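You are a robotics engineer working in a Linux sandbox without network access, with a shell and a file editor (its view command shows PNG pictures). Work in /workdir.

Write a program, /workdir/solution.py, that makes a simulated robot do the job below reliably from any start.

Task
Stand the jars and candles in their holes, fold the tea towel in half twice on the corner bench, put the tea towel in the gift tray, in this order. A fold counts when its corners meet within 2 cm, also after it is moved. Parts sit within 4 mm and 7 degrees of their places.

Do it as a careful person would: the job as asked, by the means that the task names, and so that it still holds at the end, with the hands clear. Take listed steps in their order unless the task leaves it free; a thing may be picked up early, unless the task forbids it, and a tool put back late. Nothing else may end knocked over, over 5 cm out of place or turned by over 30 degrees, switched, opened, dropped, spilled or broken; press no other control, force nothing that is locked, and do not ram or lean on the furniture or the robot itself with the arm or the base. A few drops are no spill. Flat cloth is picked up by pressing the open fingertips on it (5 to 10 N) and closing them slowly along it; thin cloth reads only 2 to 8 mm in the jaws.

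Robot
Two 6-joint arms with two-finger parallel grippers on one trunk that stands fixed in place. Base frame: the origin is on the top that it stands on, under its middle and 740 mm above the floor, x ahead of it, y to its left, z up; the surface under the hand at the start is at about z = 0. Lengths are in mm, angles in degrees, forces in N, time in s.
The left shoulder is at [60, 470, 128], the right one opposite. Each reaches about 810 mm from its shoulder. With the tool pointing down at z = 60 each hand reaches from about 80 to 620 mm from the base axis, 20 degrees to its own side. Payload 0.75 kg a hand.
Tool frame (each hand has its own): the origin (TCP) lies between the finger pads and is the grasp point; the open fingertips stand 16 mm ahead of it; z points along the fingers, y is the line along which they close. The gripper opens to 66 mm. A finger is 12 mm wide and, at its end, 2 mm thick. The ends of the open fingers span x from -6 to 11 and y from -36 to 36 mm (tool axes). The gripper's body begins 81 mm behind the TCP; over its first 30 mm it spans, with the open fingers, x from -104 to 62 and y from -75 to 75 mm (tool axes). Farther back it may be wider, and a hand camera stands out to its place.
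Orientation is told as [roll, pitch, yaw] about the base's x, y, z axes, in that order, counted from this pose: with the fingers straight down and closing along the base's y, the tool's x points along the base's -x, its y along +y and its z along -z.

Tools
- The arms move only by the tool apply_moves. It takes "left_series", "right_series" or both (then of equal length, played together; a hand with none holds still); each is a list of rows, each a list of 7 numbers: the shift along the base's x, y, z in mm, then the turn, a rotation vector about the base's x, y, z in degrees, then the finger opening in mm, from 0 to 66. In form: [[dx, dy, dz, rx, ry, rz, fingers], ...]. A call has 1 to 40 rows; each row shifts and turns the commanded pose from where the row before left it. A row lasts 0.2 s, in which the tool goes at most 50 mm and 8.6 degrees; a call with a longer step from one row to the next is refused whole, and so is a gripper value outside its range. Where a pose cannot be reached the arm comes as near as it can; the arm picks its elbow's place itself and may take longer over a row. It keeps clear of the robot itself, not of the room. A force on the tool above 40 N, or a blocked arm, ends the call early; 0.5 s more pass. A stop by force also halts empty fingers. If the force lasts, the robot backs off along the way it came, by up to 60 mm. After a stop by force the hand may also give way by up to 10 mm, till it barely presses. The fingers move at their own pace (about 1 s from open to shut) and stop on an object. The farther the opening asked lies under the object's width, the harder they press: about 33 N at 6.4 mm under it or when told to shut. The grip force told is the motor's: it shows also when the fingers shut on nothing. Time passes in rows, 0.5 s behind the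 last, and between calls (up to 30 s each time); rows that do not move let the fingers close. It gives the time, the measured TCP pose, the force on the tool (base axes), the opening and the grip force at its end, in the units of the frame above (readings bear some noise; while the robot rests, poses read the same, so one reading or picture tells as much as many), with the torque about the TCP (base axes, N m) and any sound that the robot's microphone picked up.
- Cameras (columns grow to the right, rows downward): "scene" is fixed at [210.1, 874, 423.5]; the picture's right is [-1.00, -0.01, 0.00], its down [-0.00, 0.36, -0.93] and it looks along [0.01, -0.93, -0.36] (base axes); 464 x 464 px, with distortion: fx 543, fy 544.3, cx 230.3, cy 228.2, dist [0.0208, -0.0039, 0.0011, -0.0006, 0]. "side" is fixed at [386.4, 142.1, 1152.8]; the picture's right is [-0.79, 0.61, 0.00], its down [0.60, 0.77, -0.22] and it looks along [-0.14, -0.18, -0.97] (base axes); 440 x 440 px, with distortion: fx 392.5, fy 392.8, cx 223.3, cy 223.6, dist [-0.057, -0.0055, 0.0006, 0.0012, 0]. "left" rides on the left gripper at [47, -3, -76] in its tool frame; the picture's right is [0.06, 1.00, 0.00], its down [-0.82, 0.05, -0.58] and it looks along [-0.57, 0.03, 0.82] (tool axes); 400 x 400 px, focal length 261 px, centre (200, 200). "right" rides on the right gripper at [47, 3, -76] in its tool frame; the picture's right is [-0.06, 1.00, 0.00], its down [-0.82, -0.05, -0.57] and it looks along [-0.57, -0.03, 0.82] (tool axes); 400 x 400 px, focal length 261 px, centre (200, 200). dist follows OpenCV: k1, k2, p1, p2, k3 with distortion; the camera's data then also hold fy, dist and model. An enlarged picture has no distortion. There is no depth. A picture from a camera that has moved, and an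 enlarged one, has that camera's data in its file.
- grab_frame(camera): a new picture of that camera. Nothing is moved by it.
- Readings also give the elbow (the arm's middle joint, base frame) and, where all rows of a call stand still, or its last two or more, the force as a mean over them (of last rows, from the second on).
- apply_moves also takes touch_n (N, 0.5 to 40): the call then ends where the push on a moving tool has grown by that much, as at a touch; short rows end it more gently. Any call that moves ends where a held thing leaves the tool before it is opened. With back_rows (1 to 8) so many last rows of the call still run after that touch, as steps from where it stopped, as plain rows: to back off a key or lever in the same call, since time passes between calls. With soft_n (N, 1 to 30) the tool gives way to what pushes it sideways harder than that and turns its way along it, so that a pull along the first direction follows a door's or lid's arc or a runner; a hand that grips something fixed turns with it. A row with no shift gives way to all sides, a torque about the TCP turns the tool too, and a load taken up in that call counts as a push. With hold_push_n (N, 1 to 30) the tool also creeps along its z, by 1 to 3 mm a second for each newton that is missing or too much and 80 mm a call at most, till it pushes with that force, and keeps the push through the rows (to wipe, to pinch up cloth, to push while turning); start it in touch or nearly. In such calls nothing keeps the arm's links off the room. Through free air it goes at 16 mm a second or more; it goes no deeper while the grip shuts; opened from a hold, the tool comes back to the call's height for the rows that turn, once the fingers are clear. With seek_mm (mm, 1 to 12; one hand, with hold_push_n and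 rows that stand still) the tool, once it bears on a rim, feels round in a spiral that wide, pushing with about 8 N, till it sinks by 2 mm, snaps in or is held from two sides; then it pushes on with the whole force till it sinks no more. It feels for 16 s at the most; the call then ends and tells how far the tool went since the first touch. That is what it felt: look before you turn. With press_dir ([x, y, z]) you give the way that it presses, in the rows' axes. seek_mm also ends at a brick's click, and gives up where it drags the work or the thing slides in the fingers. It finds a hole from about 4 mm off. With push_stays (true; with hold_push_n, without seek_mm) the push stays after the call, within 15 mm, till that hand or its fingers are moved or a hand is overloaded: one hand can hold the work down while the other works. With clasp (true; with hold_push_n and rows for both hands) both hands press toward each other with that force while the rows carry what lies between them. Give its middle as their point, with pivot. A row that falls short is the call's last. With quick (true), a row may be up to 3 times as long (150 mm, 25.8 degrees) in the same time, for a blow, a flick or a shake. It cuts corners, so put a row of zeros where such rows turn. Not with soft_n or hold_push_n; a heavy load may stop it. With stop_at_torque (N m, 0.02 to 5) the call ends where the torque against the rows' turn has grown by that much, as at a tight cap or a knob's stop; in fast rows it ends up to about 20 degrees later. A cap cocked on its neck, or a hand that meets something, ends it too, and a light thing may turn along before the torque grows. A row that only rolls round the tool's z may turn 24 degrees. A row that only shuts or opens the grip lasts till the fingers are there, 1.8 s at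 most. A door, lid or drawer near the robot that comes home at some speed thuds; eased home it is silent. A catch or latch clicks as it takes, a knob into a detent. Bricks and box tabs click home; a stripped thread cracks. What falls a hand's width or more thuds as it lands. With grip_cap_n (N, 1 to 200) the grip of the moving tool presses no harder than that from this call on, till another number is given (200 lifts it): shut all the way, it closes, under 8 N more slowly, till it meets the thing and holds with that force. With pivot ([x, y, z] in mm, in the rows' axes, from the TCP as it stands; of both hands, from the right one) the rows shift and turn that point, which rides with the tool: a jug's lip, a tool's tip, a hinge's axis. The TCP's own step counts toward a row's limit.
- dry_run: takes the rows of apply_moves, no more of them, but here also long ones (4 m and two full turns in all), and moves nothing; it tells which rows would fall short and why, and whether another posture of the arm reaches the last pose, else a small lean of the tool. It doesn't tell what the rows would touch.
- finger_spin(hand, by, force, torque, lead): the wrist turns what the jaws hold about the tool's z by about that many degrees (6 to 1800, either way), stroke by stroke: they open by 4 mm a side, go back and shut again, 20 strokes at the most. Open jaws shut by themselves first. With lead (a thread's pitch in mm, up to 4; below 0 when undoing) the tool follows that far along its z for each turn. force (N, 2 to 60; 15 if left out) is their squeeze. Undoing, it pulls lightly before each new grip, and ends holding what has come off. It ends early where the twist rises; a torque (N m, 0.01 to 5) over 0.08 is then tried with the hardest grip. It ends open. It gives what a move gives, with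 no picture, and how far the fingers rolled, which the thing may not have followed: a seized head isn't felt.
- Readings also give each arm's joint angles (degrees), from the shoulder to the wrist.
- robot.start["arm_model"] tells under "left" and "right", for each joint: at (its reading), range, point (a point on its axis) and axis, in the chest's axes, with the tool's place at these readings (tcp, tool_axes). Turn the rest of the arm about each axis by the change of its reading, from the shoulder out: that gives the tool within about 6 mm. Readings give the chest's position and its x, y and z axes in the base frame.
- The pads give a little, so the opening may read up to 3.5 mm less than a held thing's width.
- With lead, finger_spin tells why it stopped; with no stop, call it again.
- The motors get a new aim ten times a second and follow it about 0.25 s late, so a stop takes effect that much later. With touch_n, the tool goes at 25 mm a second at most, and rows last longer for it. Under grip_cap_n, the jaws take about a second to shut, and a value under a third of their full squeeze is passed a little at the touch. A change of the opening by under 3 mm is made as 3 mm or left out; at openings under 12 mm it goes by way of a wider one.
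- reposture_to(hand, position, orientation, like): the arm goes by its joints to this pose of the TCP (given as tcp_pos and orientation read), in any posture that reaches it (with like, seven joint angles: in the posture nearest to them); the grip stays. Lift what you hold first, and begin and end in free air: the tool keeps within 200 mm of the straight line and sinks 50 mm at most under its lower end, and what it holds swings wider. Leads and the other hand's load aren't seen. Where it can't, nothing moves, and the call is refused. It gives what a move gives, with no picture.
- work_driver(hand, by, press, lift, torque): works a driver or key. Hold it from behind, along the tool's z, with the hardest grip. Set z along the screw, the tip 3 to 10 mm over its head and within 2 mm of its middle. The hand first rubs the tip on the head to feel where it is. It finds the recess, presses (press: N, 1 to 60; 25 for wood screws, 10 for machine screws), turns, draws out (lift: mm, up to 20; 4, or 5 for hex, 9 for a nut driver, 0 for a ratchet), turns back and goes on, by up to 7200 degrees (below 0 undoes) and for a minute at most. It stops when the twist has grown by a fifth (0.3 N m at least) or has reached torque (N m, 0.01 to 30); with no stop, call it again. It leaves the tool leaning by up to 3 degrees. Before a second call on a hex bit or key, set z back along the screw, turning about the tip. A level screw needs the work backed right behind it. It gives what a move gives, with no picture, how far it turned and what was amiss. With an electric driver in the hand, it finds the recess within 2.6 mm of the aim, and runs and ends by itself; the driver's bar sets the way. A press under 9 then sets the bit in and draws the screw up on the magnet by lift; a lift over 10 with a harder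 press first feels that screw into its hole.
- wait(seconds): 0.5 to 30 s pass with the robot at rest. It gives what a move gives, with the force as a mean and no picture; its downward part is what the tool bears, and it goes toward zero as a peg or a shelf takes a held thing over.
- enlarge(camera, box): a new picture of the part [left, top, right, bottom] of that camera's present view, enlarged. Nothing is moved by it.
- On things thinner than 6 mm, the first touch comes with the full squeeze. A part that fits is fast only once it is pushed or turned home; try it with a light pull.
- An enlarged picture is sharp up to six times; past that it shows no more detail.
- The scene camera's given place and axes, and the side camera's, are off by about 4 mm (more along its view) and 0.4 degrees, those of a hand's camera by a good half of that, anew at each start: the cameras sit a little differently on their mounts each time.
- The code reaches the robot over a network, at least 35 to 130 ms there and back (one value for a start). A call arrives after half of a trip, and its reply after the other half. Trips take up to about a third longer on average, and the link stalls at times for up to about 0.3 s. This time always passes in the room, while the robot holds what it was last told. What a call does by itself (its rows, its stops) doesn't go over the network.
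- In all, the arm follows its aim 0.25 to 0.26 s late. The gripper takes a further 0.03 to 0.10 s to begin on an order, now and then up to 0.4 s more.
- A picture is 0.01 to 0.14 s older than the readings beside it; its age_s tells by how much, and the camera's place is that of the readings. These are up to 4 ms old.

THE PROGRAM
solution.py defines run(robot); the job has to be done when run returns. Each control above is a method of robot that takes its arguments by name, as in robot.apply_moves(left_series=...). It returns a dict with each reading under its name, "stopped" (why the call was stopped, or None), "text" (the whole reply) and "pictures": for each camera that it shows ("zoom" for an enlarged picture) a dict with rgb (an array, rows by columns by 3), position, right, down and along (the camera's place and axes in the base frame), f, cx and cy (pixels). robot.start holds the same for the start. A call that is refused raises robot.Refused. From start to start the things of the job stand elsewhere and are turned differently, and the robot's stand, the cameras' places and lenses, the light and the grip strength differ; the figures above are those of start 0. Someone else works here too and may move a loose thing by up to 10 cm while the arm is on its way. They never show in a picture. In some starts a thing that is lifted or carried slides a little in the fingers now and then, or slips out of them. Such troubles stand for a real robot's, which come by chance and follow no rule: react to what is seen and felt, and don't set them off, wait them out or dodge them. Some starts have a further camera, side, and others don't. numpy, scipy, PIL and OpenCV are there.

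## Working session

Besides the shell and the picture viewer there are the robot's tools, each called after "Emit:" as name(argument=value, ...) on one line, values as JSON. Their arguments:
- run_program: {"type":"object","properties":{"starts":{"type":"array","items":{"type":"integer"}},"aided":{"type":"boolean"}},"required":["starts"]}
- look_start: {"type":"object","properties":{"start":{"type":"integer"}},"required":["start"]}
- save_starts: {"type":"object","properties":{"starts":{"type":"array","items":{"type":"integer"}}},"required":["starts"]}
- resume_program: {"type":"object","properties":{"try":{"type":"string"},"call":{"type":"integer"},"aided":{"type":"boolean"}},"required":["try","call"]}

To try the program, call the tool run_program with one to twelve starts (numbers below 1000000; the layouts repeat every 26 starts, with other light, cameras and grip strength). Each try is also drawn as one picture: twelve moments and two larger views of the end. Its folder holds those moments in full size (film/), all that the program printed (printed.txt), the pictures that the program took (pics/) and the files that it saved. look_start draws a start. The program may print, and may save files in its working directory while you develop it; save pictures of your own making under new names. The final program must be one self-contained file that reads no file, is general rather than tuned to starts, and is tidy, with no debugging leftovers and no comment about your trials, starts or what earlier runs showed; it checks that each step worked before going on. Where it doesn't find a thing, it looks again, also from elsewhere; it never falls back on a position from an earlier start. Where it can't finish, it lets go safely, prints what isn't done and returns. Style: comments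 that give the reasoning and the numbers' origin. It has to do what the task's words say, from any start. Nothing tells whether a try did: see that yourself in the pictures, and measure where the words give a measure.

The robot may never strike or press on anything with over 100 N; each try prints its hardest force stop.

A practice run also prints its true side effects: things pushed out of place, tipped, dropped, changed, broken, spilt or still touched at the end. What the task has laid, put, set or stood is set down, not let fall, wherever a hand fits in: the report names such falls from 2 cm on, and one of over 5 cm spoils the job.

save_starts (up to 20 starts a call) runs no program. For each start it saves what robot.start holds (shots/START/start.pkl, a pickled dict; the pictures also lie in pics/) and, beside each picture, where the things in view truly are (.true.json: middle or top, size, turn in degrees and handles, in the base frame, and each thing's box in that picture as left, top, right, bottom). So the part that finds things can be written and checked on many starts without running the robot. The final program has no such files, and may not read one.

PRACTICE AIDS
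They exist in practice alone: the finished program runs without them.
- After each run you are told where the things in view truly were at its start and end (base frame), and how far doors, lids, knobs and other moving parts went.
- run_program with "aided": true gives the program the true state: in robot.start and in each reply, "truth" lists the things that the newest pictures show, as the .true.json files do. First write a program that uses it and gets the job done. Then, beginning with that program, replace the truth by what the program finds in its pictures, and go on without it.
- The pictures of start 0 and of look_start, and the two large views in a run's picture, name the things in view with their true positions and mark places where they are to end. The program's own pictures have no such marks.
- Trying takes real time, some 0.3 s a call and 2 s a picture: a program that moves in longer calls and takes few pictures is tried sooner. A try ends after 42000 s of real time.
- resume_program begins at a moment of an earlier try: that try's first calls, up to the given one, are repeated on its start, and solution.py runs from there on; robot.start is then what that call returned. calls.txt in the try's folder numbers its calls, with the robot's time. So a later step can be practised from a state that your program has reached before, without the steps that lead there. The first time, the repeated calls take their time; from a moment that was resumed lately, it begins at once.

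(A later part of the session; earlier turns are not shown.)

```bash
cd /workdir && cat src/85_fold.py && cat exp/base.py
```

```text
# ---------------------------------------------------------------- folding

# Half the size of the towel after one fold and after two: across the stripes, and along them.
HALF_SIZE, QUARTER_SIZE = vec(WIDTH / 2, LENGTH / 4), vec(WIDTH / 4, LENGTH / 4)


class Flap:
    """The hands' poses for the second fold, which turns the near side of the half over to the far one.

    `place` tells where the cloth lies that is so far along from the crease and across from the near
    edge; `angle` points across. The fingers are rolled toward the cloth that hangs from them."""

    # How far along, and how deep, each hand holds the edge.
    GRIPS = {LEFT: (165, 28), RIGHT: (9, 20)}

    def __init__(self, place, angle):
        self.place, self.angle = place, angle

    def right(self, along, across, height, roll, lean=25):
        return tipped(RIGHT, self.place(along, across) + height * UP, self.angle, roll, [lean])

    def under(self, along, across, height=3, opening=50, roll=55):
        """The left hand with one finger under the edge."""
        return tipped(LEFT, self.place(along, across) + height * UP, self.angle, roll, [25], opening)

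    def swung(self, angle, height=None, beyond=0, opening=0):
        """Both hands with the edge swung over by that angle. The cloth's bend takes 18 mm off the way."""
        poses = {}
        # The left hand stands up early on the way, or its wrist would pass through the straight posture.
        for hand, first_roll, leans in ((LEFT, 45, (25, 14, 18, 30)), (RIGHT, 10, (25, 28, 32, 35))):
            along, depth = self.GRIPS[hand]
            start, end = self.place(along, depth), self.place(along, WIDTH - depth)
            out, up, _ = toward(angle)
            place = start + (1 - out) / 2 * (end - start) + (beyond - 18 * angle / 180) * toward(self.angle)
            poses[hand] = tipped(hand, place + (height or 10 + 0.4 * up * norm(end - start)) * UP, self.angle,
                                 np.interp(angle, (0, 90, 180), (first_roll, 0, -32)),
                                 np.interp(angle, (0, 30, 75, 180), leans) + np.arange(0, 19, 2), opening)
        return poses

    def raised_edge(self):
        """The right hand holding the edge up, and the left one about to reach under it."""
        return {RIGHT: self.right(17, 24, 33, -15, 30), LEFT: self.under(64, -10, opening=66)}

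    def key_steps(self):
        return [{RIGHT: self.right(9, 2, 2, 2, 15)}, self.raised_edge(), {LEFT: self.under(165, 28)},
                *map(self.swung, (15, 30, 45, 90)), self.swung(180, 11), self.swung(180, 12, 35, 20)]


class Folder(Spreader):
    """Folds the flat towel twice."""

    def stretch(self, spots, by):
        """Presses the two hands on these spots and moves them apart by that much, as measured."""
        out = {hand: unit(spots[hand] - spots[OTHER[hand]]) for hand in HANDS}
        if not self.press_on({hand: [spots[hand], spots[hand] + by / 2 * out[hand]] for hand in HANDS}, 5):
            return
        goals = {hand: self.tip(hand) @ out[hand] + by / 2 for hand in HANDS}
        for _ in range(4):
            left = {hand: max(goals[hand] - self.tip(hand) @ out[hand], 0) for hand in HANDS}
            if sum(left.values()) < 1:
                break
            self.body.shift({hand: left[hand] * out[hand] for hand in HANDS}, rows=3, hold_push_n=5)
        self.lift_off(HANDS)

    def unshear(self, layer):
        """Takes out the shear by which the towel's ends would miss each other; gives its layer, or None.

        The weave keeps a shear even as it hangs. A pull along the shorter diagonal undoes it
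        between the fingers; the first 4 mm of the pull spring back."""
        first, far = layer.shear, layer.own[:, 0].max() - 15
        for _ in range(3):
            miss = np.radians(first * LENGTH + (layer.shear - first) * (far - 20))
            if abs(miss) < 6:
                break
            hand = LEFT if miss > 0 else RIGHT
            self.stretch({hand: layer.at(20, 115 * SIDE[hand]), OTHER[hand]: layer.at(far, -115 * SIDE[hand])},
                         4 + 0.85 * abs(miss))
            if not (layer := self.flat_layer(self.look())):
                break
        return layer

    def fold_across(self, layer):
        """The first fold: hangs the towel from its middle line and lays it down toward the robot.

        The near half comes to lie below."""
        u = LENGTH / 2 + 1
        edges = {hand: layer.at(u, SIDE[hand] * WIDTH / 2) for hand in HANDS}
        poses = self.take_up({hand: self.edge_grips(edges[hand], -SIDE[hand] * layer.v) for hand in HANDS}, again=0)
        if not poses:
            return None
        spans = {hand: (0, self.held_span(hand, poses[hand], edges[hand])) for hand in HANDS}
        start = (layer.at(u, 0) - self.lane_middle) @ toward(self.lane_angle)
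        pose = lambda place, roll=0: self.facing_poses(place, self.lane_angle, spans, roll)
        # The hems first trail along the bench, so that no corner tucks under. The fingers end tipped
        # toward the cloth, so that the ridge in them is laid flat too.
        laying = lambda middle: [pose(middle + along * toward(self.lane_angle) + height * UP, roll) for along, height, roll in (
            (180, 215, 0), (178, 186, 0), (135, 169, 0), (95, 156, 0), (62, 136, 0), (30, 108, 0), (-15, 62, 0),
            (-50, 30, 20), (-80, 14, 45), (-103, 36, 45))]
        middles = [self.in_lane(along, across) for along in range(-95, 46, 10) for across in range(-24, 25, 6)]
        costs = self.site.crowding(middles, self.lane_angle + 90, HALF_SIZE + [6, 10]) + [
            0.01 * norm(middle - self.in_lane(-25, 0)) for middle in middles]
        middle = cheapest(middles, costs, lambda middle: self.site.lack(laying(middle)[-3:], 24))
        steps = laying(middle)
        self.carry([pose(self.in_lane(start, 0, 150)), pose(self.in_lane(start, 0, 215)), steps[0]], speed=110, rest=4)
        self.carry(steps[1:-1], speed=100)
        self.body.fingers(HANDS, [24])
        self.carry([steps[-1], pose(middle - 103 * toward(self.lane_angle) + 100 * UP, 10)], speed=100)
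        return middle

    def measure_half(self, middle, angle):
        """The half that should lie there, with its open end to the left of `angle`."""
        picture = self.look_over(LEFT, rectangle(middle, angle, HALF_SIZE + 20, 3))
        top = top_layer(Cloth([picture], 4.0), toward(angle - 90))
        return top and Half(top, picture)

    def slide_to(self, half, start, goal, handles):
        """Presses both hands on the folded towel and draws it from one pose to another."""
        way = self.site.way_for(half, start, goal, handles)
        # The fingers part a little as they go, which keeps the cloth between them taut.
        return self.drag({hand: [middle + turn_z(angle) @ (handle + 5 * i / len(way) * unit(handle)) + 3 * UP
                                 for i, (middle, angle) in enumerate(way)] for hand, handle in handles.items()})

    def flap_lack(self, middle, angle):
        """How far the hands fall short of making the second fold on a half that lies so."""
        def place(along, across):
            return middle + turn_z(angle) @ vec(vec(across, along) - HALF_SIZE, 0)

        return self.site.lack(Flap(place, angle).key_steps(), 40)

    def turn_half(self, half):
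        """Turns the half so that a stripe faces the robot, at a place where the hands can fold it; gives it, or None."""
        poses = [(vec(x, y, 0), angle) for x in range(270, 371, 10) for y in range(-20, 221, 10) for angle in range(-30, 31, 5)]
        costs = [self.site.crowding(middle, angle, HALF_SIZE + [0, 15]) + 0.03 * abs(angle - 5) + 0.01 * norm(middle - [315, 60, 0])
                 for middle, angle in poses]
        goal = cheapest(poses, costs, lambda pose: max(self.flap_lack(pose[0], pose[1] + off) for off in (-6, 6)))
        # At these corners the fingers pull most of the cloth after them, and push little ahead.
        handles = {hand: SIDE[hand] * vec(-100, 62, 0) for hand in HANDS}
        for _ in range(3):
            start = half.middle, half.top.angle + 90
            slid = self.slide_to(HALF_SIZE, start, goal, handles)
            half = self.measure_half(*(goal if slid else start))
            if not half or self.flap_lack(half.middle, half.top.angle + 90) < 4:
                return half
        return None

    def fold_once(self):
        """Spreads the towel, folds it in half and turns it for the second fold; gives the half if it is neat."""
        layer = self.unshear(self.spread())
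        middle = layer and self.fold_across(layer)
        half = middle is not None and self.measure_half(middle, self.lane_angle - 90)
        half = half and half.neat and self.turn_half(half)
        return half if half and half.neat else None

    def sweep(self, poses, opening, inward):
        """Grips an edge: one finger stays on the cloth while the other sweeps in along the bench. Says whether it holds."""
        self.touch_down(poses, opening, 6)
        openings = [*range(opening, 11, -4), 0]
        rows = [vec(inward * (before - after) / 2, 0, 0, 0, after).tolist() for before, after in zip(openings, openings[1:])]
        if self.body.apply({hand: rows for hand in poses}, hold_push_n=6):
            self.body.fingers(poses, [0, 0])
        if empty := self.empty(poses):
            self.let_go(empty)
        return not empty

    def fold_over(self, half):
        """The second fold: takes the near edge at both ends and turns it over; says whether both hands held it.

        The right hand sweeps the edge up at the crease, where the layers are one. That opens
        the way for a finger of the left hand, which runs along under both layers to the corner."""
        body, top = self.body, half.top
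        crease = np.nan_to_num(half.crease[-1], nan=LENGTH / 2)
        flap = Flap(lambda along, across: top.at(crease - along, across - WIDTH / 2), top.angle + 90)
        if not self.sweep({RIGHT: flap.right(9, 2, 2, 2.15, 15)}, 40, top.v):
            return False
        poses = flap.raised_edge()
        self.carry([{RIGHT: poses[RIGHT]}], speed=80)
        # Wide open, the upper finger comes down well above the raised edge and beyond it.
        body.travel({LEFT: flap.under(100, -20, 50, 66)}, opening=66, height=100)
        self.carry([{LEFT: lifted(poses[LEFT], 14)}])
        body.settle({LEFT: poses[LEFT]}, speed=60)
        self.carry([{LEFT: flap.under(64, 30, opening=66)}], speed=60)
        self.carry([{LEFT: flap.under(110, 30, opening=66), RIGHT: flap.right(9, 20, 20, 10)}], speed=60, rest=0)
        self.carry([{LEFT: flap.under(165, 28, opening=66)}], speed=60)
        for opening, roll in ((53, 55), (40, 53), (30, 50), (20, 47), (12, 45), (0, 45)):
            self.carry([{LEFT: flap.under(165, 28, 5, opening, roll)}], opening=opening, rest=0)
        body.fingers([LEFT], [0, 0])
        if self.empty(HANDS):
            self.let_go(HANDS)
            return False
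        self.carry([flap.swung(angle) for angle in range(15, 151, 15)], speed=100, rest=0)
        self.carry([flap.swung(165), flap.swung(180, 11)], speed=60)
        self.carry([flap.swung(180, 11, 0, 20)], opening=20)
        self.carry([flap.swung(180, 12, 35, 20), flap.swung(180, 70, 40, 20)], speed=50)
        return True
def startno(): return int(os.getcwd().split('start')[-1])
def setup(robot,cal=None):
    global S,b,e,L,R
    S=Spy(robot); b=Body(S); L,R=b.arm[LEFT],b.arm[RIGHT]
    if cal is None:
        e=Eyes(b); survey_arms(b,e); save_cal(); return
    st=pickle.load(open('/workdir/shots/0/start.pkl','rb'))
    e=Eyes.__new__(Eyes); e.body,e.robot=b,S; e.survey=Survey(b); _f=type('F',(),{'start':st}); e.room=Eyes(Body(_f)).room
    e.mount,e.tint,e.survey.covariance,tp,terms=pickle.load(open(f'/workdir/runs/{cal}_start{startno()}/cal.pkl','rb'))[:5]
    e.survey.tray=Tray(tp); S.start=dict(S.start); S.start['pictures']={h:st['pictures'][h] for h in HANDS}
    for h in HANDS: b.arm[h].bias.terms=terms[h]
    save_cal()
def save_cal():
    pickle.dump((e.mount,e.tint,e.survey.covariance,e.tray.pose,{h:b.arm[h].bias.terms for h in HANDS}),open(f'cal.pkl','wb'))
def keep(pic):
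    pickle.dump(dict(hand=pic.hand,lens=(pic.lens.place,pic.lens.axes,pic.lens.focal,pic.lens.centre),tool=pic.tool,opening=b.arm[pic.hand].opening,tint=pic.tint,truth=S.truth),open(f'k{S.np:03d}.pkl','wb')); pic.n=S.np; return pic
_look=Eyes.look
Eyes.look=lambda self,*a,**k: keep(_look(self,*a,**k))
def note(*a):
    with open('notes.txt','a') as f: print(f'#{S.n} t{S.clock:.0f}',*a,file=f)
def truth_line():
    try: C=S.corners()
    except Exception: return ''
    return ' '.join('(%d,%d,%d)'%tuple(c) for c in C)+' gaps '+str([int(norm(C[i]-C[j])) for i,j in((0,1),(3,2),(0,3),(1,2),(0,2),(1,3))])
_clook=ClothHands.look
def clook(self,*a,**k):
    c=_clook(self,*a,**k); note('LOOK',[p.n for p in c.pictures],truth_line()); return c
ClothHands.look=clook
def short(v):
    if isinstance(v,dict): return '{'+', '.join(f'{str(k)[0]}:{short(x)}' for k,x in v.items())+'}'
    if isinstance(v,(list,tuple)): return '['+short(v[0])+('..' if len(v)>2 else ',')+short(v[-1])+']' if len(v)>1 else '['+''.join(map(short,v))+']'
    if isinstance(v,np.ndarray): return '' if v.ndim>1 else '('+','.join('%.0f'%x for x in v)+')' if v.ndim else '%.1f'%v
    if isinstance(v,float): return '%.1f'%v
    if isinstance(v,Corner): return f'C{v.side}{short(v.at(0))}L{v.length:.0f}'
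    if isinstance(v,Half): return 'Half'+short(v.middle)+'a%.0f '%v.top.angle+' '.join(k[0]+'%.0f/%.0f'%(getattr(v,k)[1],getattr(v,k)[-1]) for k in ('end_gap','side_gap','crease'))
    if isinstance(v,Part): return v.kind+short(v.middle)+('L%.0f'%heading(v.axis) if v.lying else '')
    if isinstance(v,Layer): return f'Layer{short(v.origin)}a{v.angle:.1f}n{len(v.own)}'
    return str(v) if isinstance(v,(int,str,bool,np.bool_,type(None))) else type(v).__name__
def spy(cls,*names):
    for name in names:
        def make(f,name=name):
            def g(self,*a,**k):
                r=f(self,*a,**k); note(name,*map(short,a),'->',short(r),'open',L.opening,R.opening); return r
            return g
        setattr(cls,name,make(getattr(cls,name)))
_apply=Body.apply
def apply_(self,*a,**k):
    r=_apply(self,*a,**k)
    if r: note('STOP',r[:90])
    return r
Body.apply=apply_
_mh=Folder.measure_half
def mh(self,*a):
    r=_mh(self,*a); note('HALF',[S.np],short(r),truth_line()); return r
Folder.measure_half=mh
spy(Goods,'stand_up','wick_up','inspect')
spy(Packer,'take_quarter','lay_in_bay')
_mq=Packer.measure_quarter
def mq(self,*a):
    r=_mq(self,*a); note('QUARTER',[S.np],r and (short(r.middle),int(r.angle),int(r.width),int(r.length),round(r.fill,2)),truth_line()); return r
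Packer.measure_quarter=mq
_bw=Site.best_ways
def bw(self,*a):
    r=_bw(self,*a)
    if r[1]>0.5: note('SHORT',list(a[0]),'%.0f'%r[1],[(int(joint_margin(h,*p[0])),int(min(self.room(h,q,a[1]) for q in p))) for h,p in r[0].items()])
    return r
Site.best_ways=bw
def keep_site(): save_cal(); pickle.dump(t.site.from_board,open('site.pkl','wb'))
def begin(robot,cal=None):
    global t,g
    setup(robot,cal); t=Packer(b,e); g=Goods(b,e,t.site)
    if cal: t.site.from_board=pickle.load(open(f'/workdir/runs/{cal}_start{startno()}/site.pkl','rb')); t.site.board=t.site.from_board<0; t.lane_middle,t.lane_angle,t.lane_gap=t.site.lane(); keep_site(); return
    p=g.view(*BOARD_VIEWS[0]); t.site.notice(p); t.site.loose_parts=standing_parts(p); t.lane_middle,t.lane_angle,t.lane_gap=t.site.lane()
    note('GAP',t.lane_gap)
    global home; home=e.tray.pose.copy(); make_room(b,e,min(-200,t.site.board_edge-420)); note('TRAY',home,e.tray.pose,t.site.board_edge)
    cloth=t.clear_tray(); g.choose_handover(lambda q:np.minimum(t.room(q),cloth.distance(q))); note('HANDOVER',g.handover)
    try: g.stand_all()
    except Trouble as x: note('TROUBLE',x)
    t.survey(); note('PARTS DONE; GAP',t.lane_gap)
    keep_site()
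```

```bash
cd /workdir && cat src/80_spread.py
```

```text
# ---------------------------------------------------------------- handling cloth

# A grip sits this far inside a long edge, on the stripe.
GRIP_INSET = 21.0
# This opening gathers the top layer alone.
PINCH = 44


def tipped(hand, place, angle, roll=0.0, leans=range(15, 75, 3), opening=0, side=None):
    """The fingertips at `place`, closing along `angle` and tipped that way by `roll`.

    They lean to the right of it (`side` 1, as suits the left hand) or to the left by the first of
    `leans` that is within reach. With an `opening`, the place is that of the lower fingertip."""
    def leaning(lean):
        axes = turn(-roll * toward(angle + 90)) @ tool_axes(angle - 90 * (side or SIDE[hand]), lean)
        return tip_at(place + np.sign(opening * axes[2, 1]) * (opening / 2 + 1) * axes[:, 1], axes)

    return max(map(leaning, leans), key=lambda pose: min(joint_margin(hand, *pose), 2))


class ClothHands:
    """Looks at the towel, and presses, drags, pinches and carries it."""

    def __init__(self, body, eyes):
        self.body, self.eyes, self.site = body, eyes, Site(eyes)
        self.lane_middle, self.lane_angle, self.lane_gap = vec(320, 30, 0), 0.0, 0.0
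        self.chance = np.random.default_rng(0)

    def tip(self, hand):
        place, axes = self.body.arm[hand].pose
        return place + axes @ TIP

    def in_lane(self, along, across, height=0.0):
        return self.lane_middle + turn_z(self.lane_angle) @ vec(along, across, height)

    def look(self, height=2.0):
        """The whole towel, seen by both hands from above the lane, or from elsewhere if need be."""
        pictures = []
        for x, y in ((0, 0), (70, 0), (0, 130), (0, -130), (-70, 0), (0, -280)):
            middle = self.lane_middle + [x, y, 0]
            self.body.travel({hand: looking_at(hand, middle + [-60, 130 * SIDE[hand], 380],
                                               middle + [80, 50 * SIDE[hand], 0], 180 - 15 * SIDE[hand])
                              for hand in HANDS}, opening=66)
            pictures += [self.eyes.look(hand) for hand in HANDS]
            for picture in pictures[-2:]:
                self.site.notice(picture)
            cloth = Cloth(pictures, height)
            if cloth.whole:
                return Cloth(pictures + [self.eyes.look(hand, cloth.rim[::20], 50) for hand in HANDS], height)
        raise Trouble("the tea towel is not to be seen")

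    def look_over(self, hand, points):
        """An enlarged picture of these points from above."""
        middle = np.mean(points, axis=0)
        poses = [looking_at(hand, middle + back * toward(heading(SHOULDER[hand] - middle)) + height * UP, middle, facing)
                 for facing in range(0, 360, 15) for back, height in ((30, 330), (50, 390), (110, 400))]
        pose = max(poses, key=lambda pose: 20 * min(joint_margin(hand, *pose) - 3, 0) + 40 * -pose[1][2, 2]
                   + min(self.eyes.room_in_view(hand, pose, points), 25) - 0.05 * abs(joints(hand, *pose)[5]))
        self.body.travel({hand: pose, OTHER[hand]: parked(OTHER[hand])}, opening=66)
        return self.eyes.look(hand, points, 15)

    def touch_down(self, poses, opening, push, rows=3):
        """Sets the fingertips on the cloth from above, in one steady descent so that both bear."""
        body = self.body
        for hand in HANDS:
            if hand not in poses and body.arm[hand].place[2] > 100 and abs(body.arm[hand].place[1]) < 300:
                body.park([hand])
        body.travel({hand: lifted(pose, 50) for hand, pose in poses.items()}, opening=opening, height=120)
        body.follow({hand: [lifted(pose, 16)] for hand, pose in poses.items()}, speed=100)
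        body.follow({hand: [lifted(pose, -1)] for hand, pose in poses.items()}, speed=40, bearing=True)
        body.fingers(poses, [opening] * rows, hold_push_n=push)

    def lift_off(self, hands, by=50):
        # A push leaves the command some 20 mm below the fingertips.
        self.body.shift({hand: (by + 20) * UP for hand in hands}, rows=4)

    def glide(self, paths, step=14.0, **options):
        """Shifts and turns the commands as they stand, level, by the steps between the given poses."""
        rows = {hand: [] for hand in paths}
        for k in range(1, len(next(iter(paths.values())))):
            moves = {hand: vec(on_bench(path[k][0] - path[k - 1][0]), rotvec(path[k][1] @ path[k - 1][1].T))
                     for hand, path in paths.items()}
            count = int(max(max(norm(move[:3]) / step, norm(move[3:]) / 6) for move in moves.values())) + 1
            for hand, move in moves.items():
                rows[hand] += [vec(move / count, self.body.arm[hand].asked_opening).tolist()] * count
        return self.body.apply(rows, **options)

    def press_on(self, tracks, push):
        """Presses shut fingertips on the first of each hand's places; gives poses for them all, or None."""
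        ways = {hand: [(0.5 * lean + 0.1 * abs(wrap(yaw - heading(track[0] - SHOULDER[hand]))),
                        [tip_at(place, tool_axes(yaw, lean)) for place in track])
                       for yaw in range(0, 360, 30) for lean in (0, 15, 30)] for hand, track in tracks.items()}
        paths, short = self.site.best_ways(ways, 0)
        if short > 4:
            return None
        self.touch_down({hand: path[0] for hand, path in paths.items()}, 0, push, rows=2)
        return paths

    def drag(self, tracks, push=3):
        """Draws the cloth along each hand's list of places; says whether they were within reach."""
        if paths := self.press_on(tracks, push):
            self.glide(paths, hold_push_n=push)
            self.lift_off(paths)
        return bool(paths)

    def pinch(self, poses, push):
        """Gathers a ridge of cloth in each hand; steps of 4 mm make the jaws shut evenly."""
        self.touch_down(poses, PINCH, push)
        if self.body.fingers(poses, [*range(PINCH - 4, 11, -4), 0], hold_push_n=push):
            self.body.fingers(poses, [0, 0])

    def empty(self, hands):
        """Those of the hands that hold no cloth: a doubled layer reads 2 mm or more."""
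        return [hand for hand in hands if self.body.arm[hand].opening < 1.3]

    def take_up(self, ways, again=2):
        """Pinches the cloth in the best of these ways and lifts it a little; gives the poses, or None.

        A pinch comes up empty where only one fingertip bears, so it is tried again, tilted either way."""
        paths, short = self.site.best_ways(ways, PINCH)
        if short > 4:
            return None
        poses = {hand: path[0] for hand, path in paths.items()}
        self.pinch(poses, 8)
        for tilt in (0.8, -0.8)[:again]:
            if empty := self.empty(poses):
                self.let_go(empty)
                self.pinch({hand: (poses[hand][0], poses[hand][1] @ turn([tilt, 0, 0])) for hand in empty}, 10)
        if self.empty(poses):
            self.let_go(list(poses))
            return None
        self.lift_off(poses, 30)
        return poses

    def let_go(self, hands):
        self.body.fingers(hands, [PINCH])
        self.lift_off(hands)

    @staticmethod
    def edge_grips(edge, inward):
        """Ways to pinch up a ridge that ends at this place of a long edge: best on the stripe."""
        return [(abs(lean - 12) + 3 * deeper, [tip_at(edge + (GRIP_INSET + deeper) * inward, tool_axes(heading(inward), lean))])
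                for lean in range(-12, 46, 6) for deeper in (0, 7, 14, 21)]

    @staticmethod
    def held_span(hand, pose, edge):
        """How far beside the towel's middle line a hand has to stay for the ridge to be just taut."""
        return SIDE[hand] * (WIDTH / 2 + 1 - norm(on_bench(pose[0] + pose[1] @ TIP - edge)))

    def facing_poses(self, middle, angle, spans, roll=0.0):
        """Both hands facing each other about `middle`, leaning in as little as their reach allows.

        `spans` gives each fingertip's place along and across `angle`; `roll` tips the fingers along it."""
        return {hand: tipped(hand, middle + turn_z(angle) @ vec(spans[hand], 0), angle, roll) for hand in HANDS}

    def carry(self, steps, **options):
        return self.body.follow({hand: [poses[hand] for poses in steps] for hand in steps[0]}, **options)


# ---------------------------------------------------------------- spreading the towel out

def end_pairs(corners, outward):
    """Pairs of open corners that belong to one end, the left hand's first; the best toward `outward` first."""
    pairs = []
    for one, other in product(corners, corners):
        way, between = unit(one.way() + other.way()), other.at(0) - one.at(0)
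        if (one.side > other.side and one.way() @ other.way() > 0.4 and abs(between @ way) < 90
                and 40 < between @ np.cross(UP, way) < WIDTH and one.merit + other.merit > 110):
            pairs.append((one, other) if between[1] < 0 else (other, one))
    return sorted(pairs, key=lambda pair: -sum(corner.merit + corner.at(0) @ outward for corner in pair))


class Spreader(ClothHands):
    """Draws the heap apart till one end lies open, hangs the towel from that end and lays it out.

    Where they can, the fingers press on a single layer: a fold that is pressed stays as a kink."""

    def room(self, points):
        """How far places on the bench lie from anything that a fingertip could strike."""
        return np.min([self.site.gap(points)] + [np.linalg.norm((points - part.foot)[..., :2], axis=-1) - 25
                                                 for part in self.site.loose_parts], axis=0)

    def press_spot(self, cloth, corners, direction):
        """The free spot farthest toward `direction`: at an open corner, or else on a stripe, or else any."""
        def merit(corner):
            # A square fold looks like a corner, but has no opposite one that is of the same hand.
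            opposite = any(other.side == corner.side and norm(other.at(0) - corner.at(0)) > 170 for other in corners)
            return corner.at(16) @ direction + 20 * opposite + 0.08 * corner.at(0)[0]

        outermost = (cloth.rim @ direction).max()
        outer = [corner for corner in corners
                 if corner.square and corner.at(0) @ direction > outermost - 50 and self.room(corner.at(16)) > 22]
        if outer:
            return max(outer, key=merit).at(16, 1)
        inside = distance_to(~cloth.mask) > 10
        spots = raised(cloth.plan.xy[inside], 0)
        return spots[(spots @ direction + 30 * cloth.stripes()[inside] + 20 * np.minimum(self.room(spots) - 28, 0)).argmax()]

    def track(self, start, goal):
        """A way for a fingertip from `start` to `goal` that bends round what is in between."""
        points, ways = np.linspace(start, goal, 13), np.array([toward(angle) for angle in range(0, 360, 20)])
        for _ in range(60):
            points[1:-1] += (points[:-2] + points[2:] - 2 * points[1:-1]) / 4
            for point in points[1:]:
                if (lack := 36 - self.room(point)) > 0:
                    point += lack * ways[self.room(point + 5 * ways).argmax()]
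        return list(points)

    def far_left(self):
        """Where the heap's left corner is to go: the far left corner of the lane, or a free spot near it."""
        spots = np.array([self.in_lane(along, across) for along in range(170, 50, -10) for across in range(110, 0, -5)])
        return spots[(np.linalg.norm(spots - spots[0], axis=1) + 5 * np.maximum(36 - self.room(spots), 0)).argmin()]

    def pull_apart(self, cloth, corners):
        """Pulls the heap's two ends apart along a diagonal of the lane, to 390 of their 430 mm.

        While the right end lies on the tray, the left one goes first, which thins the heap out."""
        axis = unit(cloth.farthest_from(cloth.middle) - cloth.middle)
        axis = axis * np.sign(axis @ toward(50)) if cloth.span > 280 else toward(90)
        spots = {hand: self.press_spot(cloth, corners, SIDE[hand] * axis) for hand in HANDS}
        tail = norm(cloth.rim[(cloth.rim @ axis).argmin()] - spots[RIGHT])
        goal = self.far_left()
        left = {LEFT: self.track(spots[LEFT], goal)}
        right = {RIGHT: self.track(spots[RIGHT], goal - (390 - max(tail - 25, 0)) * toward(self.lane_angle + 27))}
        return self.first_drag([left | right, left, right] if tail < 50 or cloth.span > 280 else [left, left | right])

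    def first_drag(self, choices):
        """Makes the first of these drags that is within reach and long enough to change something."""
        return any(self.drag(tracks) for tracks in choices if max(norm(way[-1] - way[0]) for way in tracks.values()) > 35)

    def widen(self, pair):
        """Draws the longer stripe of an end away from the shorter one, which comes free by that."""
        short, long = sorted(pair, key=lambda corner: corner.length)
        spot, out = long.at(20 if long.square else max(80, long.start + 20), 1), -long.side * np.cross(UP, long.way())
        goal = spot + (205 - (spot - short.at(20)) @ out) * out
        hands = sorted(HANDS, key=lambda hand: norm(goal - SHOULDER[hand]))
        return any(self.drag({hand: self.track(spot, goal)}) for hand in hands)

    def hang_out(self, pair):
        """Hangs the towel from a ridge near one end, so that it falls open, and lays it along the lane.

        Says whether it got hold of it."""
        grips, edges, ways = {}, {}, {}
        for hand, corner in zip(HANDS, pair):
            grips[hand] = max(min(corner.length - 25, 75.0), corner.start + 20, 30.0)
            edges[hand] = corner.at(grips[hand], -STRIPE_INSET)
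            ways[hand] = self.edge_grips(edges[hand], corner.side * np.cross(UP, corner.way(grips[hand])))
        if not (poses := self.take_up(ways)):
            return False
        grip = np.mean(list(grips.values()))
        spans = {hand: (grip - grips[hand], self.held_span(hand, poses[hand], edges[hand])) for hand in HANDS}
        hang, first, last = LENGTH - grip, -210, 190 - np.ptp(list(grips.values())) / 2
        pose = lambda along, height: self.facing_poses(self.in_lane(along, 0, height), self.lane_angle, spans)
        self.carry([pose(0, 0.7 * hang), pose(first, hang + 25)], speed=140, rest=4)
        # The hands go farther than the towel is long, so that its hem trails and does not tuck under.
        self.carry([pose(first + share * (last - first), 4 + height * hang)
                    for share, height in ((0, 0.98), (0.2, 0.88), (0.45, 0.6), (0.75, 0.27), (1, 0.02))], speed=120)
        self.let_go(HANDS)
        return True

    def shake_out(self, cloth, corners):
        """Hangs the towel from one spot at its rim and lays it down anew along the lane's diagonal."""
        for angle in self.chance.permutation(range(0, 360, 45)):
            spot = self.press_spot(cloth, corners, toward(angle))
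            inward = unit(cloth.middle - spot)
            ways = [(lean, [tip_at(spot + 20 * inward, tool_axes(heading(inward) + side, lean))])
                    for side in (90, -90) for lean in (0, 15, 30)]
            if self.take_up({LEFT: ways}):
                start, goal = self.in_lane(-150, -50), self.far_left()
                self.carry([{LEFT: tipped(LEFT, place, heading(place - SHOULDER[LEFT]) + 90)}
                            for place in (self.in_lane(0, 0, 300), start + 430 * UP, goal + 10 * UP)], speed=140)
                self.let_go([LEFT])
                return True
        return False

    def flat_layer(self, cloth):
        """The towel counted from its near end, if it lies flat and open from there to beyond its middle."""
        found = top_layer(cloth, toward(self.lane_angle))
        if found is None or len(found.own) < 8 or abs(wrap(found.angle - self.lane_angle)) > 18:
            return None
        # A wavy hem may keep the first column of trees from being found.
        for layer in (found, found.counted_from(TREE_COLUMNS[0] - TREE_COLUMNS[1])):
            ends = [cloth.reach(layer.at(20, v), -layer.u) - 20 for v in (-125, -100, -35, 30, 100, 125)]
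            if (np.abs(ends).max() < 9 and TREE_COLUMNS[3] <= layer.own[:, 0].max() <= TREE_COLUMNS[-1]
                    and sides_open(cloth, layer, 70) and sides_open(cloth, layer, LENGTH / 2)):
                return layer
        return None

    def survey(self):
        cloth = self.look()
        self.lane_middle, self.lane_angle, self.lane_gap = self.site.lane()
        return cloth

    def clear_tray(self):
        """Draws the towel off the tray's holes if it lies on or near them; gives it as last seen."""
        for _ in range(5):
            cloth = self.survey()
            holes = np.array([self.eyes.tray.to_base(at, 0) for _, at in HOLES])
            if cloth.distance(holes).min() > 42:
                return cloth
            corners = open_corners(cloth)
            nearest_hole = holes[cloth.distance(holes).argmin()]
            if not self.first_drag([
                    {LEFT: self.track(self.press_spot(cloth, corners, toward(90)), self.far_left())},
                    {RIGHT: self.track(self.press_spot(cloth, corners, unit(nearest_hole - cloth.middle)), self.in_lane(0, 10))}]):
                self.shake_out(cloth, corners)
        raise Trouble("the tea towel cannot be taken off the tray")

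    def spread(self):
        """Works on the towel till it lies flat in the lane; gives its layer."""
        hung, widened, pulls = False, False, 0
        for _ in range(9):
            cloth = self.survey()
            if layer := self.flat_layer(cloth):
                return layer
            # The end by which the towel has just hung lies at the far side, folded over.
            corners, outward = open_corners(cloth), toward(0) * (-0.3 if hung else 0.05)
            pairs = end_pairs(corners, outward) if cloth.span > 290 else []
            narrow = pairs and norm(pairs[0][0].at(40) - pairs[0][1].at(40)) < 150
            widened = narrow and not widened and self.widen(pairs[0])
            hung = not widened and any(self.hang_out(pair) for pair in pairs[:2])
            if widened or hung:
                pulls = 0
            elif pulls < 3 and self.pull_apart(cloth, corners):
                pulls += 1
            else:
                pulls = 0
                self.shake_out(cloth, corners)
        raise Trouble("the tea towel cannot be spread out")


def sides_open(cloth, layer, u):
    """Whether both stripes and the hems beside them show around that u, so are not folded away."""
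    us = u + np.arange(-50, 51, 5)
    return all(cloth.at(cloth.mask, layer.at(us, side * (WIDTH / 2 - 7))).mean() > 0.9
               and cloth.at(grow(cloth.red, 2), layer.at(us, side * (WIDTH / 2 - STRIPE_INSET))).mean() > 0.9
               for side in (1, -1))
```

```bash
cd /workdir && cat src/75_site.py src/72_stack_sight.py src/20_motion.py
```

```text
# ---------------------------------------------------------------- the room left for the towel

# The board's floor and rim are 6 and 10 mm high; a candle on it or in its hole reaches up to 80 mm.
BOARD_FLOOR, BOARD_TOP, PARTS_TOP = 6.0, 10.0, 80.0


def rectangle(middle, angle, half, count=12):
    return vec(middle[:2], 0) + raised(box_sides(0, vec(half), count)[0] / 0.975, 0) @ turn_z(angle).T


def cheapest(choices, costs, lack):
    """The choice for which cost and `lack` are least together; the latter is slow to work out."""
    best = (np.inf, None)
    for index in np.argsort(costs):
        if costs[index] >= best[0]:
            break
        best = min(best, (costs[index] + lack(choices[index]), choices[index]), key=lambda entry: entry[0])
    return best[1]


class Site:
    """What the towel and the hands have to keep clear of: tray, board, parts, trunk and wall."""

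    def __init__(self, eyes):
        self.eyes = eyes
        self.plan = Plan((0, -100), (660, 620), 2.0)
        self.board = np.zeros(self.plan.shape, bool)
        self.from_board = np.full(self.plan.shape, 500.0)
        self.loose_parts = []

    def notice(self, picture):
        """Marks the board where the picture shows its tan, and clears it where it shows bench or towel."""
        seen = self.plan.draw(picture.lens, shrink(picture.free & (picture.light > 35), 2), BOARD_TOP) > 0.99
        warmth = self.plan.draw(picture.lens, blur(picture.warmth, 1.0), BOARD_TOP)
        yellow = self.plan.draw(picture.lens, picture.yellow, BOARD_TOP)
        tan = seen & (warmth > 0.11) & (yellow > -0.12) & (self.eyes.tray.distance(self.plan.xy) > 150)
        board = self.board & ~(seen & (warmth < 0.07)) | tan
        for piece in pieces(grow(shrink(board, 3), 3), 1000)[:1]:
            hull = cv2.convexHull(border(piece))
            self.board = cv2.fillConvexPoly(np.zeros(self.plan.shape, np.uint8), hull, 1) > 0
            self.from_board = distance_to(self.board) - distance_to(~self.board)
            self.from_board *= self.plan.step

    @property
    def board_edge(self):
        return np.min(self.plan.xy[self.board][:, 1], initial=250.0)

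    def board_gap(self, points):
        return sample(self.from_board, self.plan.cell(points), 300.0)

    def gap(self, points):
        """Level distance to the nearest thing. Cloth may brush the board, which is low and empty."""
        points = np.asarray(points)
        return np.min([self.eyes.tray.distance(points), self.board_gap(points) + 6, WALL_X - points[..., 0],
                       np.linalg.norm(points[..., :2], axis=-1) - 55], axis=0)

    def room(self, hand, pose, opening):
        """The least gap that an arm in this pose leaves to any of these things."""
        balls, tray = arm_balls(hand, *pose, opening), self.eyes.tray
        places, radii = balls[:, :3], balls[:, 3]
        tall = [(tray.to_base(at, 0), PART_RADIUS[kind]) for kind, at in HOLES]
        tall += [(part.middle, part.radius + 5) for part in self.loose_parts]
        prisms = [(np.maximum(tray.distance(places), -tray.distance(places, BAY_MIDDLE, BAY_HALF)), TRAY_TOP),
                  (self.board_gap(places), BOARD_TOP)]
        prisms += [(np.linalg.norm((places - foot)[:, :2], axis=1) - radius, PARTS_TOP) for foot, radius in tall]
        gaps = [np.hypot(np.maximum(beside, 0), np.maximum(places[:, 2] - top, 0)) - radii for beside, top in prisms]
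        # The balls behind the fingers are some 15 mm larger than the hand.
        above_bench = (places[:, 2] - radii)[2 * len(FINGER_BALLS):] + 15
        return min(np.min(gaps), above_bench.min(), (WALL_X - places[:, 0] - radii).min(), ball_gap(balls, TRUNK_BALLS))

    def lack(self, steps, opening):
        """By how many mm or degrees the worst of these sets of poses is out of reach or too near to something."""
        return max(max(2 - joint_margin(hand, *pose), 5 - self.room(hand, pose, opening), 0)
                   + max(8 - clearance(poses, opening), 0) for poses in steps for hand, pose in poses.items())

    def crowding(self, middles, angle, half):
        """How badly a rectangle of cloth at each of these places would run against something."""
        gaps = self.gap(np.asarray(middles)[..., None, :] + rectangle((0, 0), angle, half, 16))
        return np.maximum(14 - gaps.min(-1), 0) ** 2 / 14 + 0.05 * np.maximum(40 - gaps.min(-1), 0)

    def way_for(self, half, start, goal, handles):
        """The least crowded way for a rectangle of cloth between two poses (middle, angle).

        It goes in steps of up to 10 degrees and 30 mm, and keeps its `handles` well within reach."""
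        plan = Plan((120, -200), (470, 300), 10.0)
        turned = wrap(goal[1] - start[1])
        angles = start[1] + turned * vec([0] * 4, np.linspace(0, 1, int(abs(turned) / 10) + 2), [1] * 4)
        effort = 0.15 * (np.mgrid[-3:4, -3:4] ** 2).sum(0)
        totals = [np.linalg.norm(plan.points(0) - start[0], axis=2) ** 2]
        for angle in angles:
            cost = self.crowding(plan.points(0), angle, half)
            for hand, handle in handles.items():
                places = plan.points(0) + turn_z(angle) @ handle
                cost += np.maximum(170 - np.linalg.norm(places, axis=2), 0)
                cost += np.maximum(np.linalg.norm(places - on_bench(SHOULDER[hand]), axis=2) - 590, 0)
            totals.append(cost + ndimage.grey_erosion(totals[-1], structure=-effort, mode="nearest"))
        way = [goal]
        for total, angle in zip(totals[:0:-1], angles[::-1]):
            step = ((plan.points(0) - way[-1][0]) ** 2).sum(2) / plan.step ** 2
            way.append((plan.points(0).reshape(-1, 3)[(total + 0.15 * step + 1e3 * (step > 19)).argmin()], angle))
        return [start] + way[::-1]

    def best_ways(self, ways, opening):
        """Picks from each hand's list of (cost, poses) so that all is within reach and keeps clear.

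        Gives the poses for each hand, and by how many mm or degrees the best choice still falls short."""
        def lack(hand, poses):
            return (max(2 - min(joint_margin(hand, *pose) for pose in poses), 0)
                    + max(5 - min(self.room(hand, pose, opening) for pose in poses), 0))

        ranked = [sorted(((cost + 10 * (short := lack(hand, poses)), short, poses) for cost, poses in options),
                         key=lambda way: way[0])[:20] for hand, options in ways.items()]
        best = (np.inf, np.inf, None)
        for choice in sorted(product(*ranked), key=lambda choice: sum(way[0] for way in choice)):
            cost, short = (sum(way[i] for way in choice) for i in (0, 1))
            if cost >= best[0]:
                break
            paths = dict(zip(ways, (way[2] for way in choice)))
            close = max(10 - min(clearance(dict(zip(paths, poses)), opening) for poses in zip(*paths.values())), 0)
            best = min(best, (cost + 10 * close, short + close, paths), key=lambda entry: entry[0])
        return best[2], best[1]

    def lane(self):
        """The middle and heading of the roomiest place for the flat towel that both hands reach, and the gap it leaves."""
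        def gap(y, angle):
            return self.gap(rectangle((320, y), angle, (LENGTH / 2, WIDTH / 2), 24)).min()

        def score(place):
            room = gap(*place)
            return min(room, 15) + 0.2 * min(room, 45) - 0.1 * abs(place[0] - 20) - 0.4 * abs(place[1])

        y, angle = max(product(range(-60, 171, 4), range(-12, 13, 2)), key=score)
        return vec(320, y, 0), float(angle), gap(y, angle)


# ---------------------------------------------------------------- measuring the folded towel

def cloth_end(picture, starts, way):
    """How far toward `way` the cloth goes on from `starts`, which lie on white; layers below count too.

    The end is the outermost step down from white, in blue, in which bench, board and tray are all
    darker than the towel by a fifth or more. Shade is no such step, as it comes on slowly."""
    steps = np.arange(0, 56, 0.5)
    pixels = picture.lens.pixels(raised(starts[:, None] + steps[:, None] * way, 2.0))
    ends = []
    for blue in sample(blur(picture.rgb[..., 2], 0.7), pixels):
        white = np.percentile(blue[:12], 75)
        inner, outer = blue[:-8], ndimage.maximum_filter1d(blue, 7)[8:]
        falls = np.flatnonzero((inner > 0.85 * white) & (outer < 0.88 * inner))
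        if len(falls):
            last = max(falls[-1] - 3, 0)
            ends.append(steps[last + np.convolve(blue[last:last + 12], [-1, -1, 0, 1, 1], "valid").argmax() + 2])
    return float(np.median(ends)) if len(ends) > len(starts) / 2 else np.nan


class Half:
    """The towel folded once: its top layer, counted from the open end, and what shows of the one below.

    For each side (the sign of v), `end_gap` and `side_gap` tell how far the lower layer stands out
    at that corner, and `crease` at which u the fold lies."""

    def __init__(self, top, picture):
        self.top, self.end_gap, self.side_gap, self.crease = top, {}, {}, {}
        for side in (1, -1):
            # These lines run on white, to either side of the stripe.
            vs = side * vec(np.arange(95, 108, 2), 124, 126, 128)
            self.end_gap[side] = cloth_end(picture, top.at(12, vs), -top.u) - 12
            self.crease[side] = cloth_end(picture, top.at(175, vs), top.u) + 175
            self.side_gap[side] = cloth_end(picture, top.at(np.arange(10, 50, 3), side * 125), side * top.v) + 125 - WIDTH / 2
        self.middle = top.at(LENGTH / 4, 0)
        # A lower layer that ends short is hidden, but then the crease lies beyond the middle.
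        misses = [*self.end_gap.values(), *self.side_gap.values(), *(2 * abs(u - LENGTH / 2 - 1) for u in self.crease.values())]
        self.neat = len(top.own) >= 7 and np.nanmax(misses) < 14


class Quarter:
    """The towel folded twice, as the rectangle round its outline; its open end lies to the left of `angle`."""

    def __init__(self, cloth, picture, near_angle):
        middle, size, angle = cv2.minAreaRect(cloth.rim[:, :2].astype(np.float32))
        quarters = round((near_angle - angle) / 90)
        self.middle, self.angle = vec(middle, 0), angle + 90 * quarters
        self.width, self.length = size[::-1] if quarters % 2 else size
        self.fill = cloth.mask.sum() / (self.width * self.length)
        inward = toward(self.angle + 90)
        self.crease = self.middle - cloth.reach(self.middle, -inward) * inward
        # Layers that miss each other by 2 cm make the outline 1 cm larger than that of a neat towel.
        self.neat = abs(self.width - 142) < 10 and abs(self.length - 201) < 11 and self.fill > 0.88


# ---------------------------------------------------------------- moving

ROW_TIME, ROW_TURN, MAX_ROWS = 0.2, 7.8, 40


def parked(hand):
    return vec(300, 330 * SIDE[hand], 280), tool_axes(0)


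class Arm:
    """One arm: its last reading, and how far each joint's command stands ahead of it (its play).

    The command itself is never told. For each joint, a Kalman filter over the play and the
    friction's size learns both from where the free arm comes to rest."""

    def __init__(self, hand):
        self.hand = hand
        self.play, self.friction = np.zeros(6), np.ones(6)
        self.doubt = np.tile(np.diag([1.0, 0.25 ** 2]), (6, 1, 1))
        self.asked_opening = None
        self.bias = PoseBias(hand)

    def read(self, reply):
        get = lambda name: reply[f"{self.hand}_{name}"]
        self.read_place = vec(get("tcp_pos"))
        self.read_axes = Rotation.from_euler("xyz", get("orientation"), degrees=True).as_matrix() @ FINGERS_DOWN
        self.force = vec(get("wrist_force"))
        self.opening = get("opening")
        self.grip = get("grasp_force")
        if self.asked_opening is None:
            self.asked_opening = 0.0 if self.grip > 5 else min(self.opening, 66.0)

    @property
    def pose(self):
        return self.bias.true_pose(self.read_place, self.read_axes)

    @property
    def place(self):
        return self.pose[0]

    @property
    def axes(self):
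        return self.pose[1]

    def command(self, q):
        frames, _, _, tcp = links(self.hand, q + joint_lag(self.hand, q)[0] + self.play)
        return tcp, frames[5]

    def rows(self, poses, opening):
        """Rows that take the arm through `poses` (as read), with the joints' lag allowed for."""
        q = joints(self.hand, self.read_place, self.read_axes)
        place, axes = self.command(q)
        rows, play = [], self.play
        for pose in poses:
            next_q = joints(self.hand, *pose)
            friction = joint_lag(self.hand, next_q)[1] * self.friction
            self.play = np.clip(self.play + 5 * (next_q - q), -friction, friction)
            next_place, next_axes = self.command(next_q)
            rows.append(vec(next_place - place, rotvec(next_axes @ axes.T), opening).tolist())
            q, place, axes = next_q, next_place, next_axes
        self.play = play
        return rows

    def moved(self, rows, reply, bearing):
        """Takes a move's reply; what the rows asked and the joints did not follow is their play."""
        before = expected = joints(self.hand, self.read_place, self.read_axes)
        place, axes = self.command(before)
        for row in rows:
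            place, axes = place + row[:3], turn(row[3:6]) @ axes
            asked = joints(self.hand, place, axes)
            weight, friction = joint_lag(self.hand, expected)
            way = np.clip((asked - weight - expected) / (friction * self.friction), -1, 1)
            expected = asked - weight - way * friction * self.friction
        self.read(reply)
        self.asked_opening = rows[-1][6]
        q = joints(self.hand, self.read_place, self.read_axes)
        weight, friction = joint_lag(self.hand, q)
        self.play = asked - q - weight
        if reply["stopped"] or f"{self.hand} hand out of reach" in reply["text"]:
            self.play = np.clip(-weight, -friction, friction)
        elif not bearing:
            self.doubt[:, 0, 0] += (0.15 * friction) ** 2 * (abs(q - before).sum() / 20 + 0.1)
            for j in range(6):
                if abs(q[j] - before[j]) > 0.08 and abs(way[j]) > 0.9:
                    self.learn_play(j, np.sign(way[j]) * friction[j])
                elif abs(self.play[j]) > friction[j] * self.friction[j]:
                    self.learn_play(j, np.sign(self.play[j]) * friction[j])

    def learn_play(self, j, edge):
        """Joint j was dragged along, so its play is truly at this edge of the friction's band."""
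        slopes, noise = vec(1, edge), (0.3 * abs(edge) + 0.02) ** 2
        surprise = self.play[j] - edge * self.friction[j]
        if surprise ** 2 > 6 * (slopes @ self.doubt[j] @ slopes + noise):
            # The robot has shifted the command by itself, as it does to keep up a push.
            self.doubt[j, 0, 0] += 25 * surprise ** 2
        gain = self.doubt[j] @ slopes / (slopes @ self.doubt[j] @ slopes + noise)
        self.doubt[j] -= np.outer(gain, slopes @ self.doubt[j])
        self.play[j] -= gain[0] * surprise
        self.friction[j] = np.clip(self.friction[j] + gain[1] * surprise, 0.4, 1.8)


class Body:
    """Moves the two arms along straight lines between true poses."""

    def __init__(self, robot):
        self.robot = robot
        self.arm = {hand: Arm(hand) for hand in HANDS}
        for arm in self.arm.values():
            arm.read(robot.start)

    def apply(self, series, bearing=False, **options):
        """Plays rows for one hand or both; gives why they were stopped, or None.

        `bearing` tells that the move ends against something, which says nothing about friction."""
        parts = np.max([[np.ceil(max(norm(row[:3]) / 49.5, norm(row[3:6]) / 8.5, 1)) for row in rows]
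                        for rows in series.values()], axis=0).astype(int).tolist()
        series = {hand: [[v / n for v in row[:6]] + row[6:] for row, n in zip(rows, parts) for _ in range(n)]
                  for hand, rows in series.items()}
        count = len(next(iter(series.values())))
        for first in range(0, count, MAX_ROWS):
            part = {hand: rows[first:first + MAX_ROWS] for hand, rows in series.items()}
            reply = self.robot.apply_moves(**{f"{hand}_series": rows for hand, rows in part.items()}, **options)
            for hand, arm in self.arm.items():
                if hand in part:
                    arm.moved(part[hand], reply, bearing or "hold_push_n" in options)
                else:
                    arm.read(reply)
            self.reply = reply
            if reply["stopped"]:
                return reply["stopped"]
        return None

    def follow(self, paths, speed=220.0, opening=None, rest=1, **options):
        """Takes each hand in `paths` through its list of (place, axes), the hands in step."""
        knots = {}
        for hand, path in paths.items():
            arm = self.arm[hand]
            places, axes = zip((arm.read_place, arm.read_axes), *(arm.bias.read_pose(*pose) for pose in path))
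            knots[hand] = np.array(places), Rotation.from_matrix(np.array(axes))
        length = np.max([np.maximum(np.linalg.norm(np.diff(places, axis=0), axis=1) / (speed * ROW_TIME),
                                    np.degrees((turns[1:] * turns[:-1].inv()).magnitude()) / ROW_TURN)
                         for places, turns in knots.values()], axis=0)
        times = vec(0, np.cumsum(np.maximum(length, 1e-3)))
        ticks = np.linspace(0, times[-1], int(np.ceil(times[-1])) + 1)[1:]
        series = {}
        for hand, (places, turns) in knots.items():
            arm = self.arm[hand]
            poses = zip(np.array([np.interp(ticks, times, column) for column in places.T]).T,
                        Slerp(times, turns)(ticks).as_matrix())
            asked = arm.asked_opening if opening is None else opening
            series[hand] = arm.rows(poses, asked) + [[0] * 6 + [asked]] * rest
        return self.apply(series, **options)

    def move(self, hand, place, axes=None, **options):
        axes = self.arm[hand].axes if axes is None else axes
        return self.follow({hand: [(vec(place), axes)]}, **options)

    def route(self, hand, goal, height, spread):
        """Up to `height`, outward by `spread`, by the joints to the same beside the goal, and in to it."""
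        ends = [(vec(place[:2], max(place[2], height)), axes) for place, axes in (self.arm[hand].pose, goal)]
        floor = min(place[2] for place, _ in ends)
        aside = [joints(hand, place + [0, SIDE[hand] * spread, 0], axes) for place, axes in ends]
        between = [links(hand, q) for q in np.linspace(*aside, 14)]
        between = [(vec(tcp[:2], max(tcp[2], floor)), frames[5]) for frames, _, _, tcp in between]
        return [ends[0]] + between + [ends[1], goal]

    def travel(self, goals, height=150.0, **options):
        """Moves to the poses in `goals`, not sideways below `height`, and keeps the arms apart.

        Up there the joints go straight to their goal, so no joint leaves its range on the way."""
        still = {hand: self.arm[hand].pose for hand in HANDS if hand not in goals}
        for spread, lift in ((0, 0), (70, 0), (150, 0), (150, 120), (240, 120)):
            paths = {hand: self.route(hand, goal, height + lift, spread) for hand, goal in goals.items()}
            gaps = [clearance({**still, **dict(zip(paths, poses))}, 40) for poses in zip(*paths.values())]
            if min(gaps) >= min(20, gaps[0] - 3, gaps[-1] - 3):
                return self.follow(paths, **options)
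        raise Trouble("the arms are in each other's way")

    def park(self, hands=HANDS, **options):
        return self.travel({hand: parked(hand) for hand in hands}, **options)

    def settle(self, goals, tolerance=2.0, tries=3, **options):
        """Moves to the poses in `goals` and takes up what the soft joints leave over."""
        for _ in range(tries):
            stopped = self.follow({hand: [pose] for hand, pose in goals.items()}, rest=1, **options)
            goals = {hand: pose for hand, pose in goals.items()
                     if norm(self.arm[hand].place - pose[0]) > tolerance}
            if stopped or not goals:
                return stopped
        return None

    def shift(self, shifts, rows=1, **options):
        """Shifts the command as it stands, as is needed while a hand bears on something."""
        return self.apply({hand: [vec(vec(by) / rows, 0, 0, 0, self.arm[hand].asked_opening).tolist()] * rows
                           for hand, by in shifts.items()}, **options)

    def fingers(self, hands, openings, **options):
        return self.apply({hand: [[0] * 6 + [float(o)] for o in openings] for hand in hands}, **options)
```

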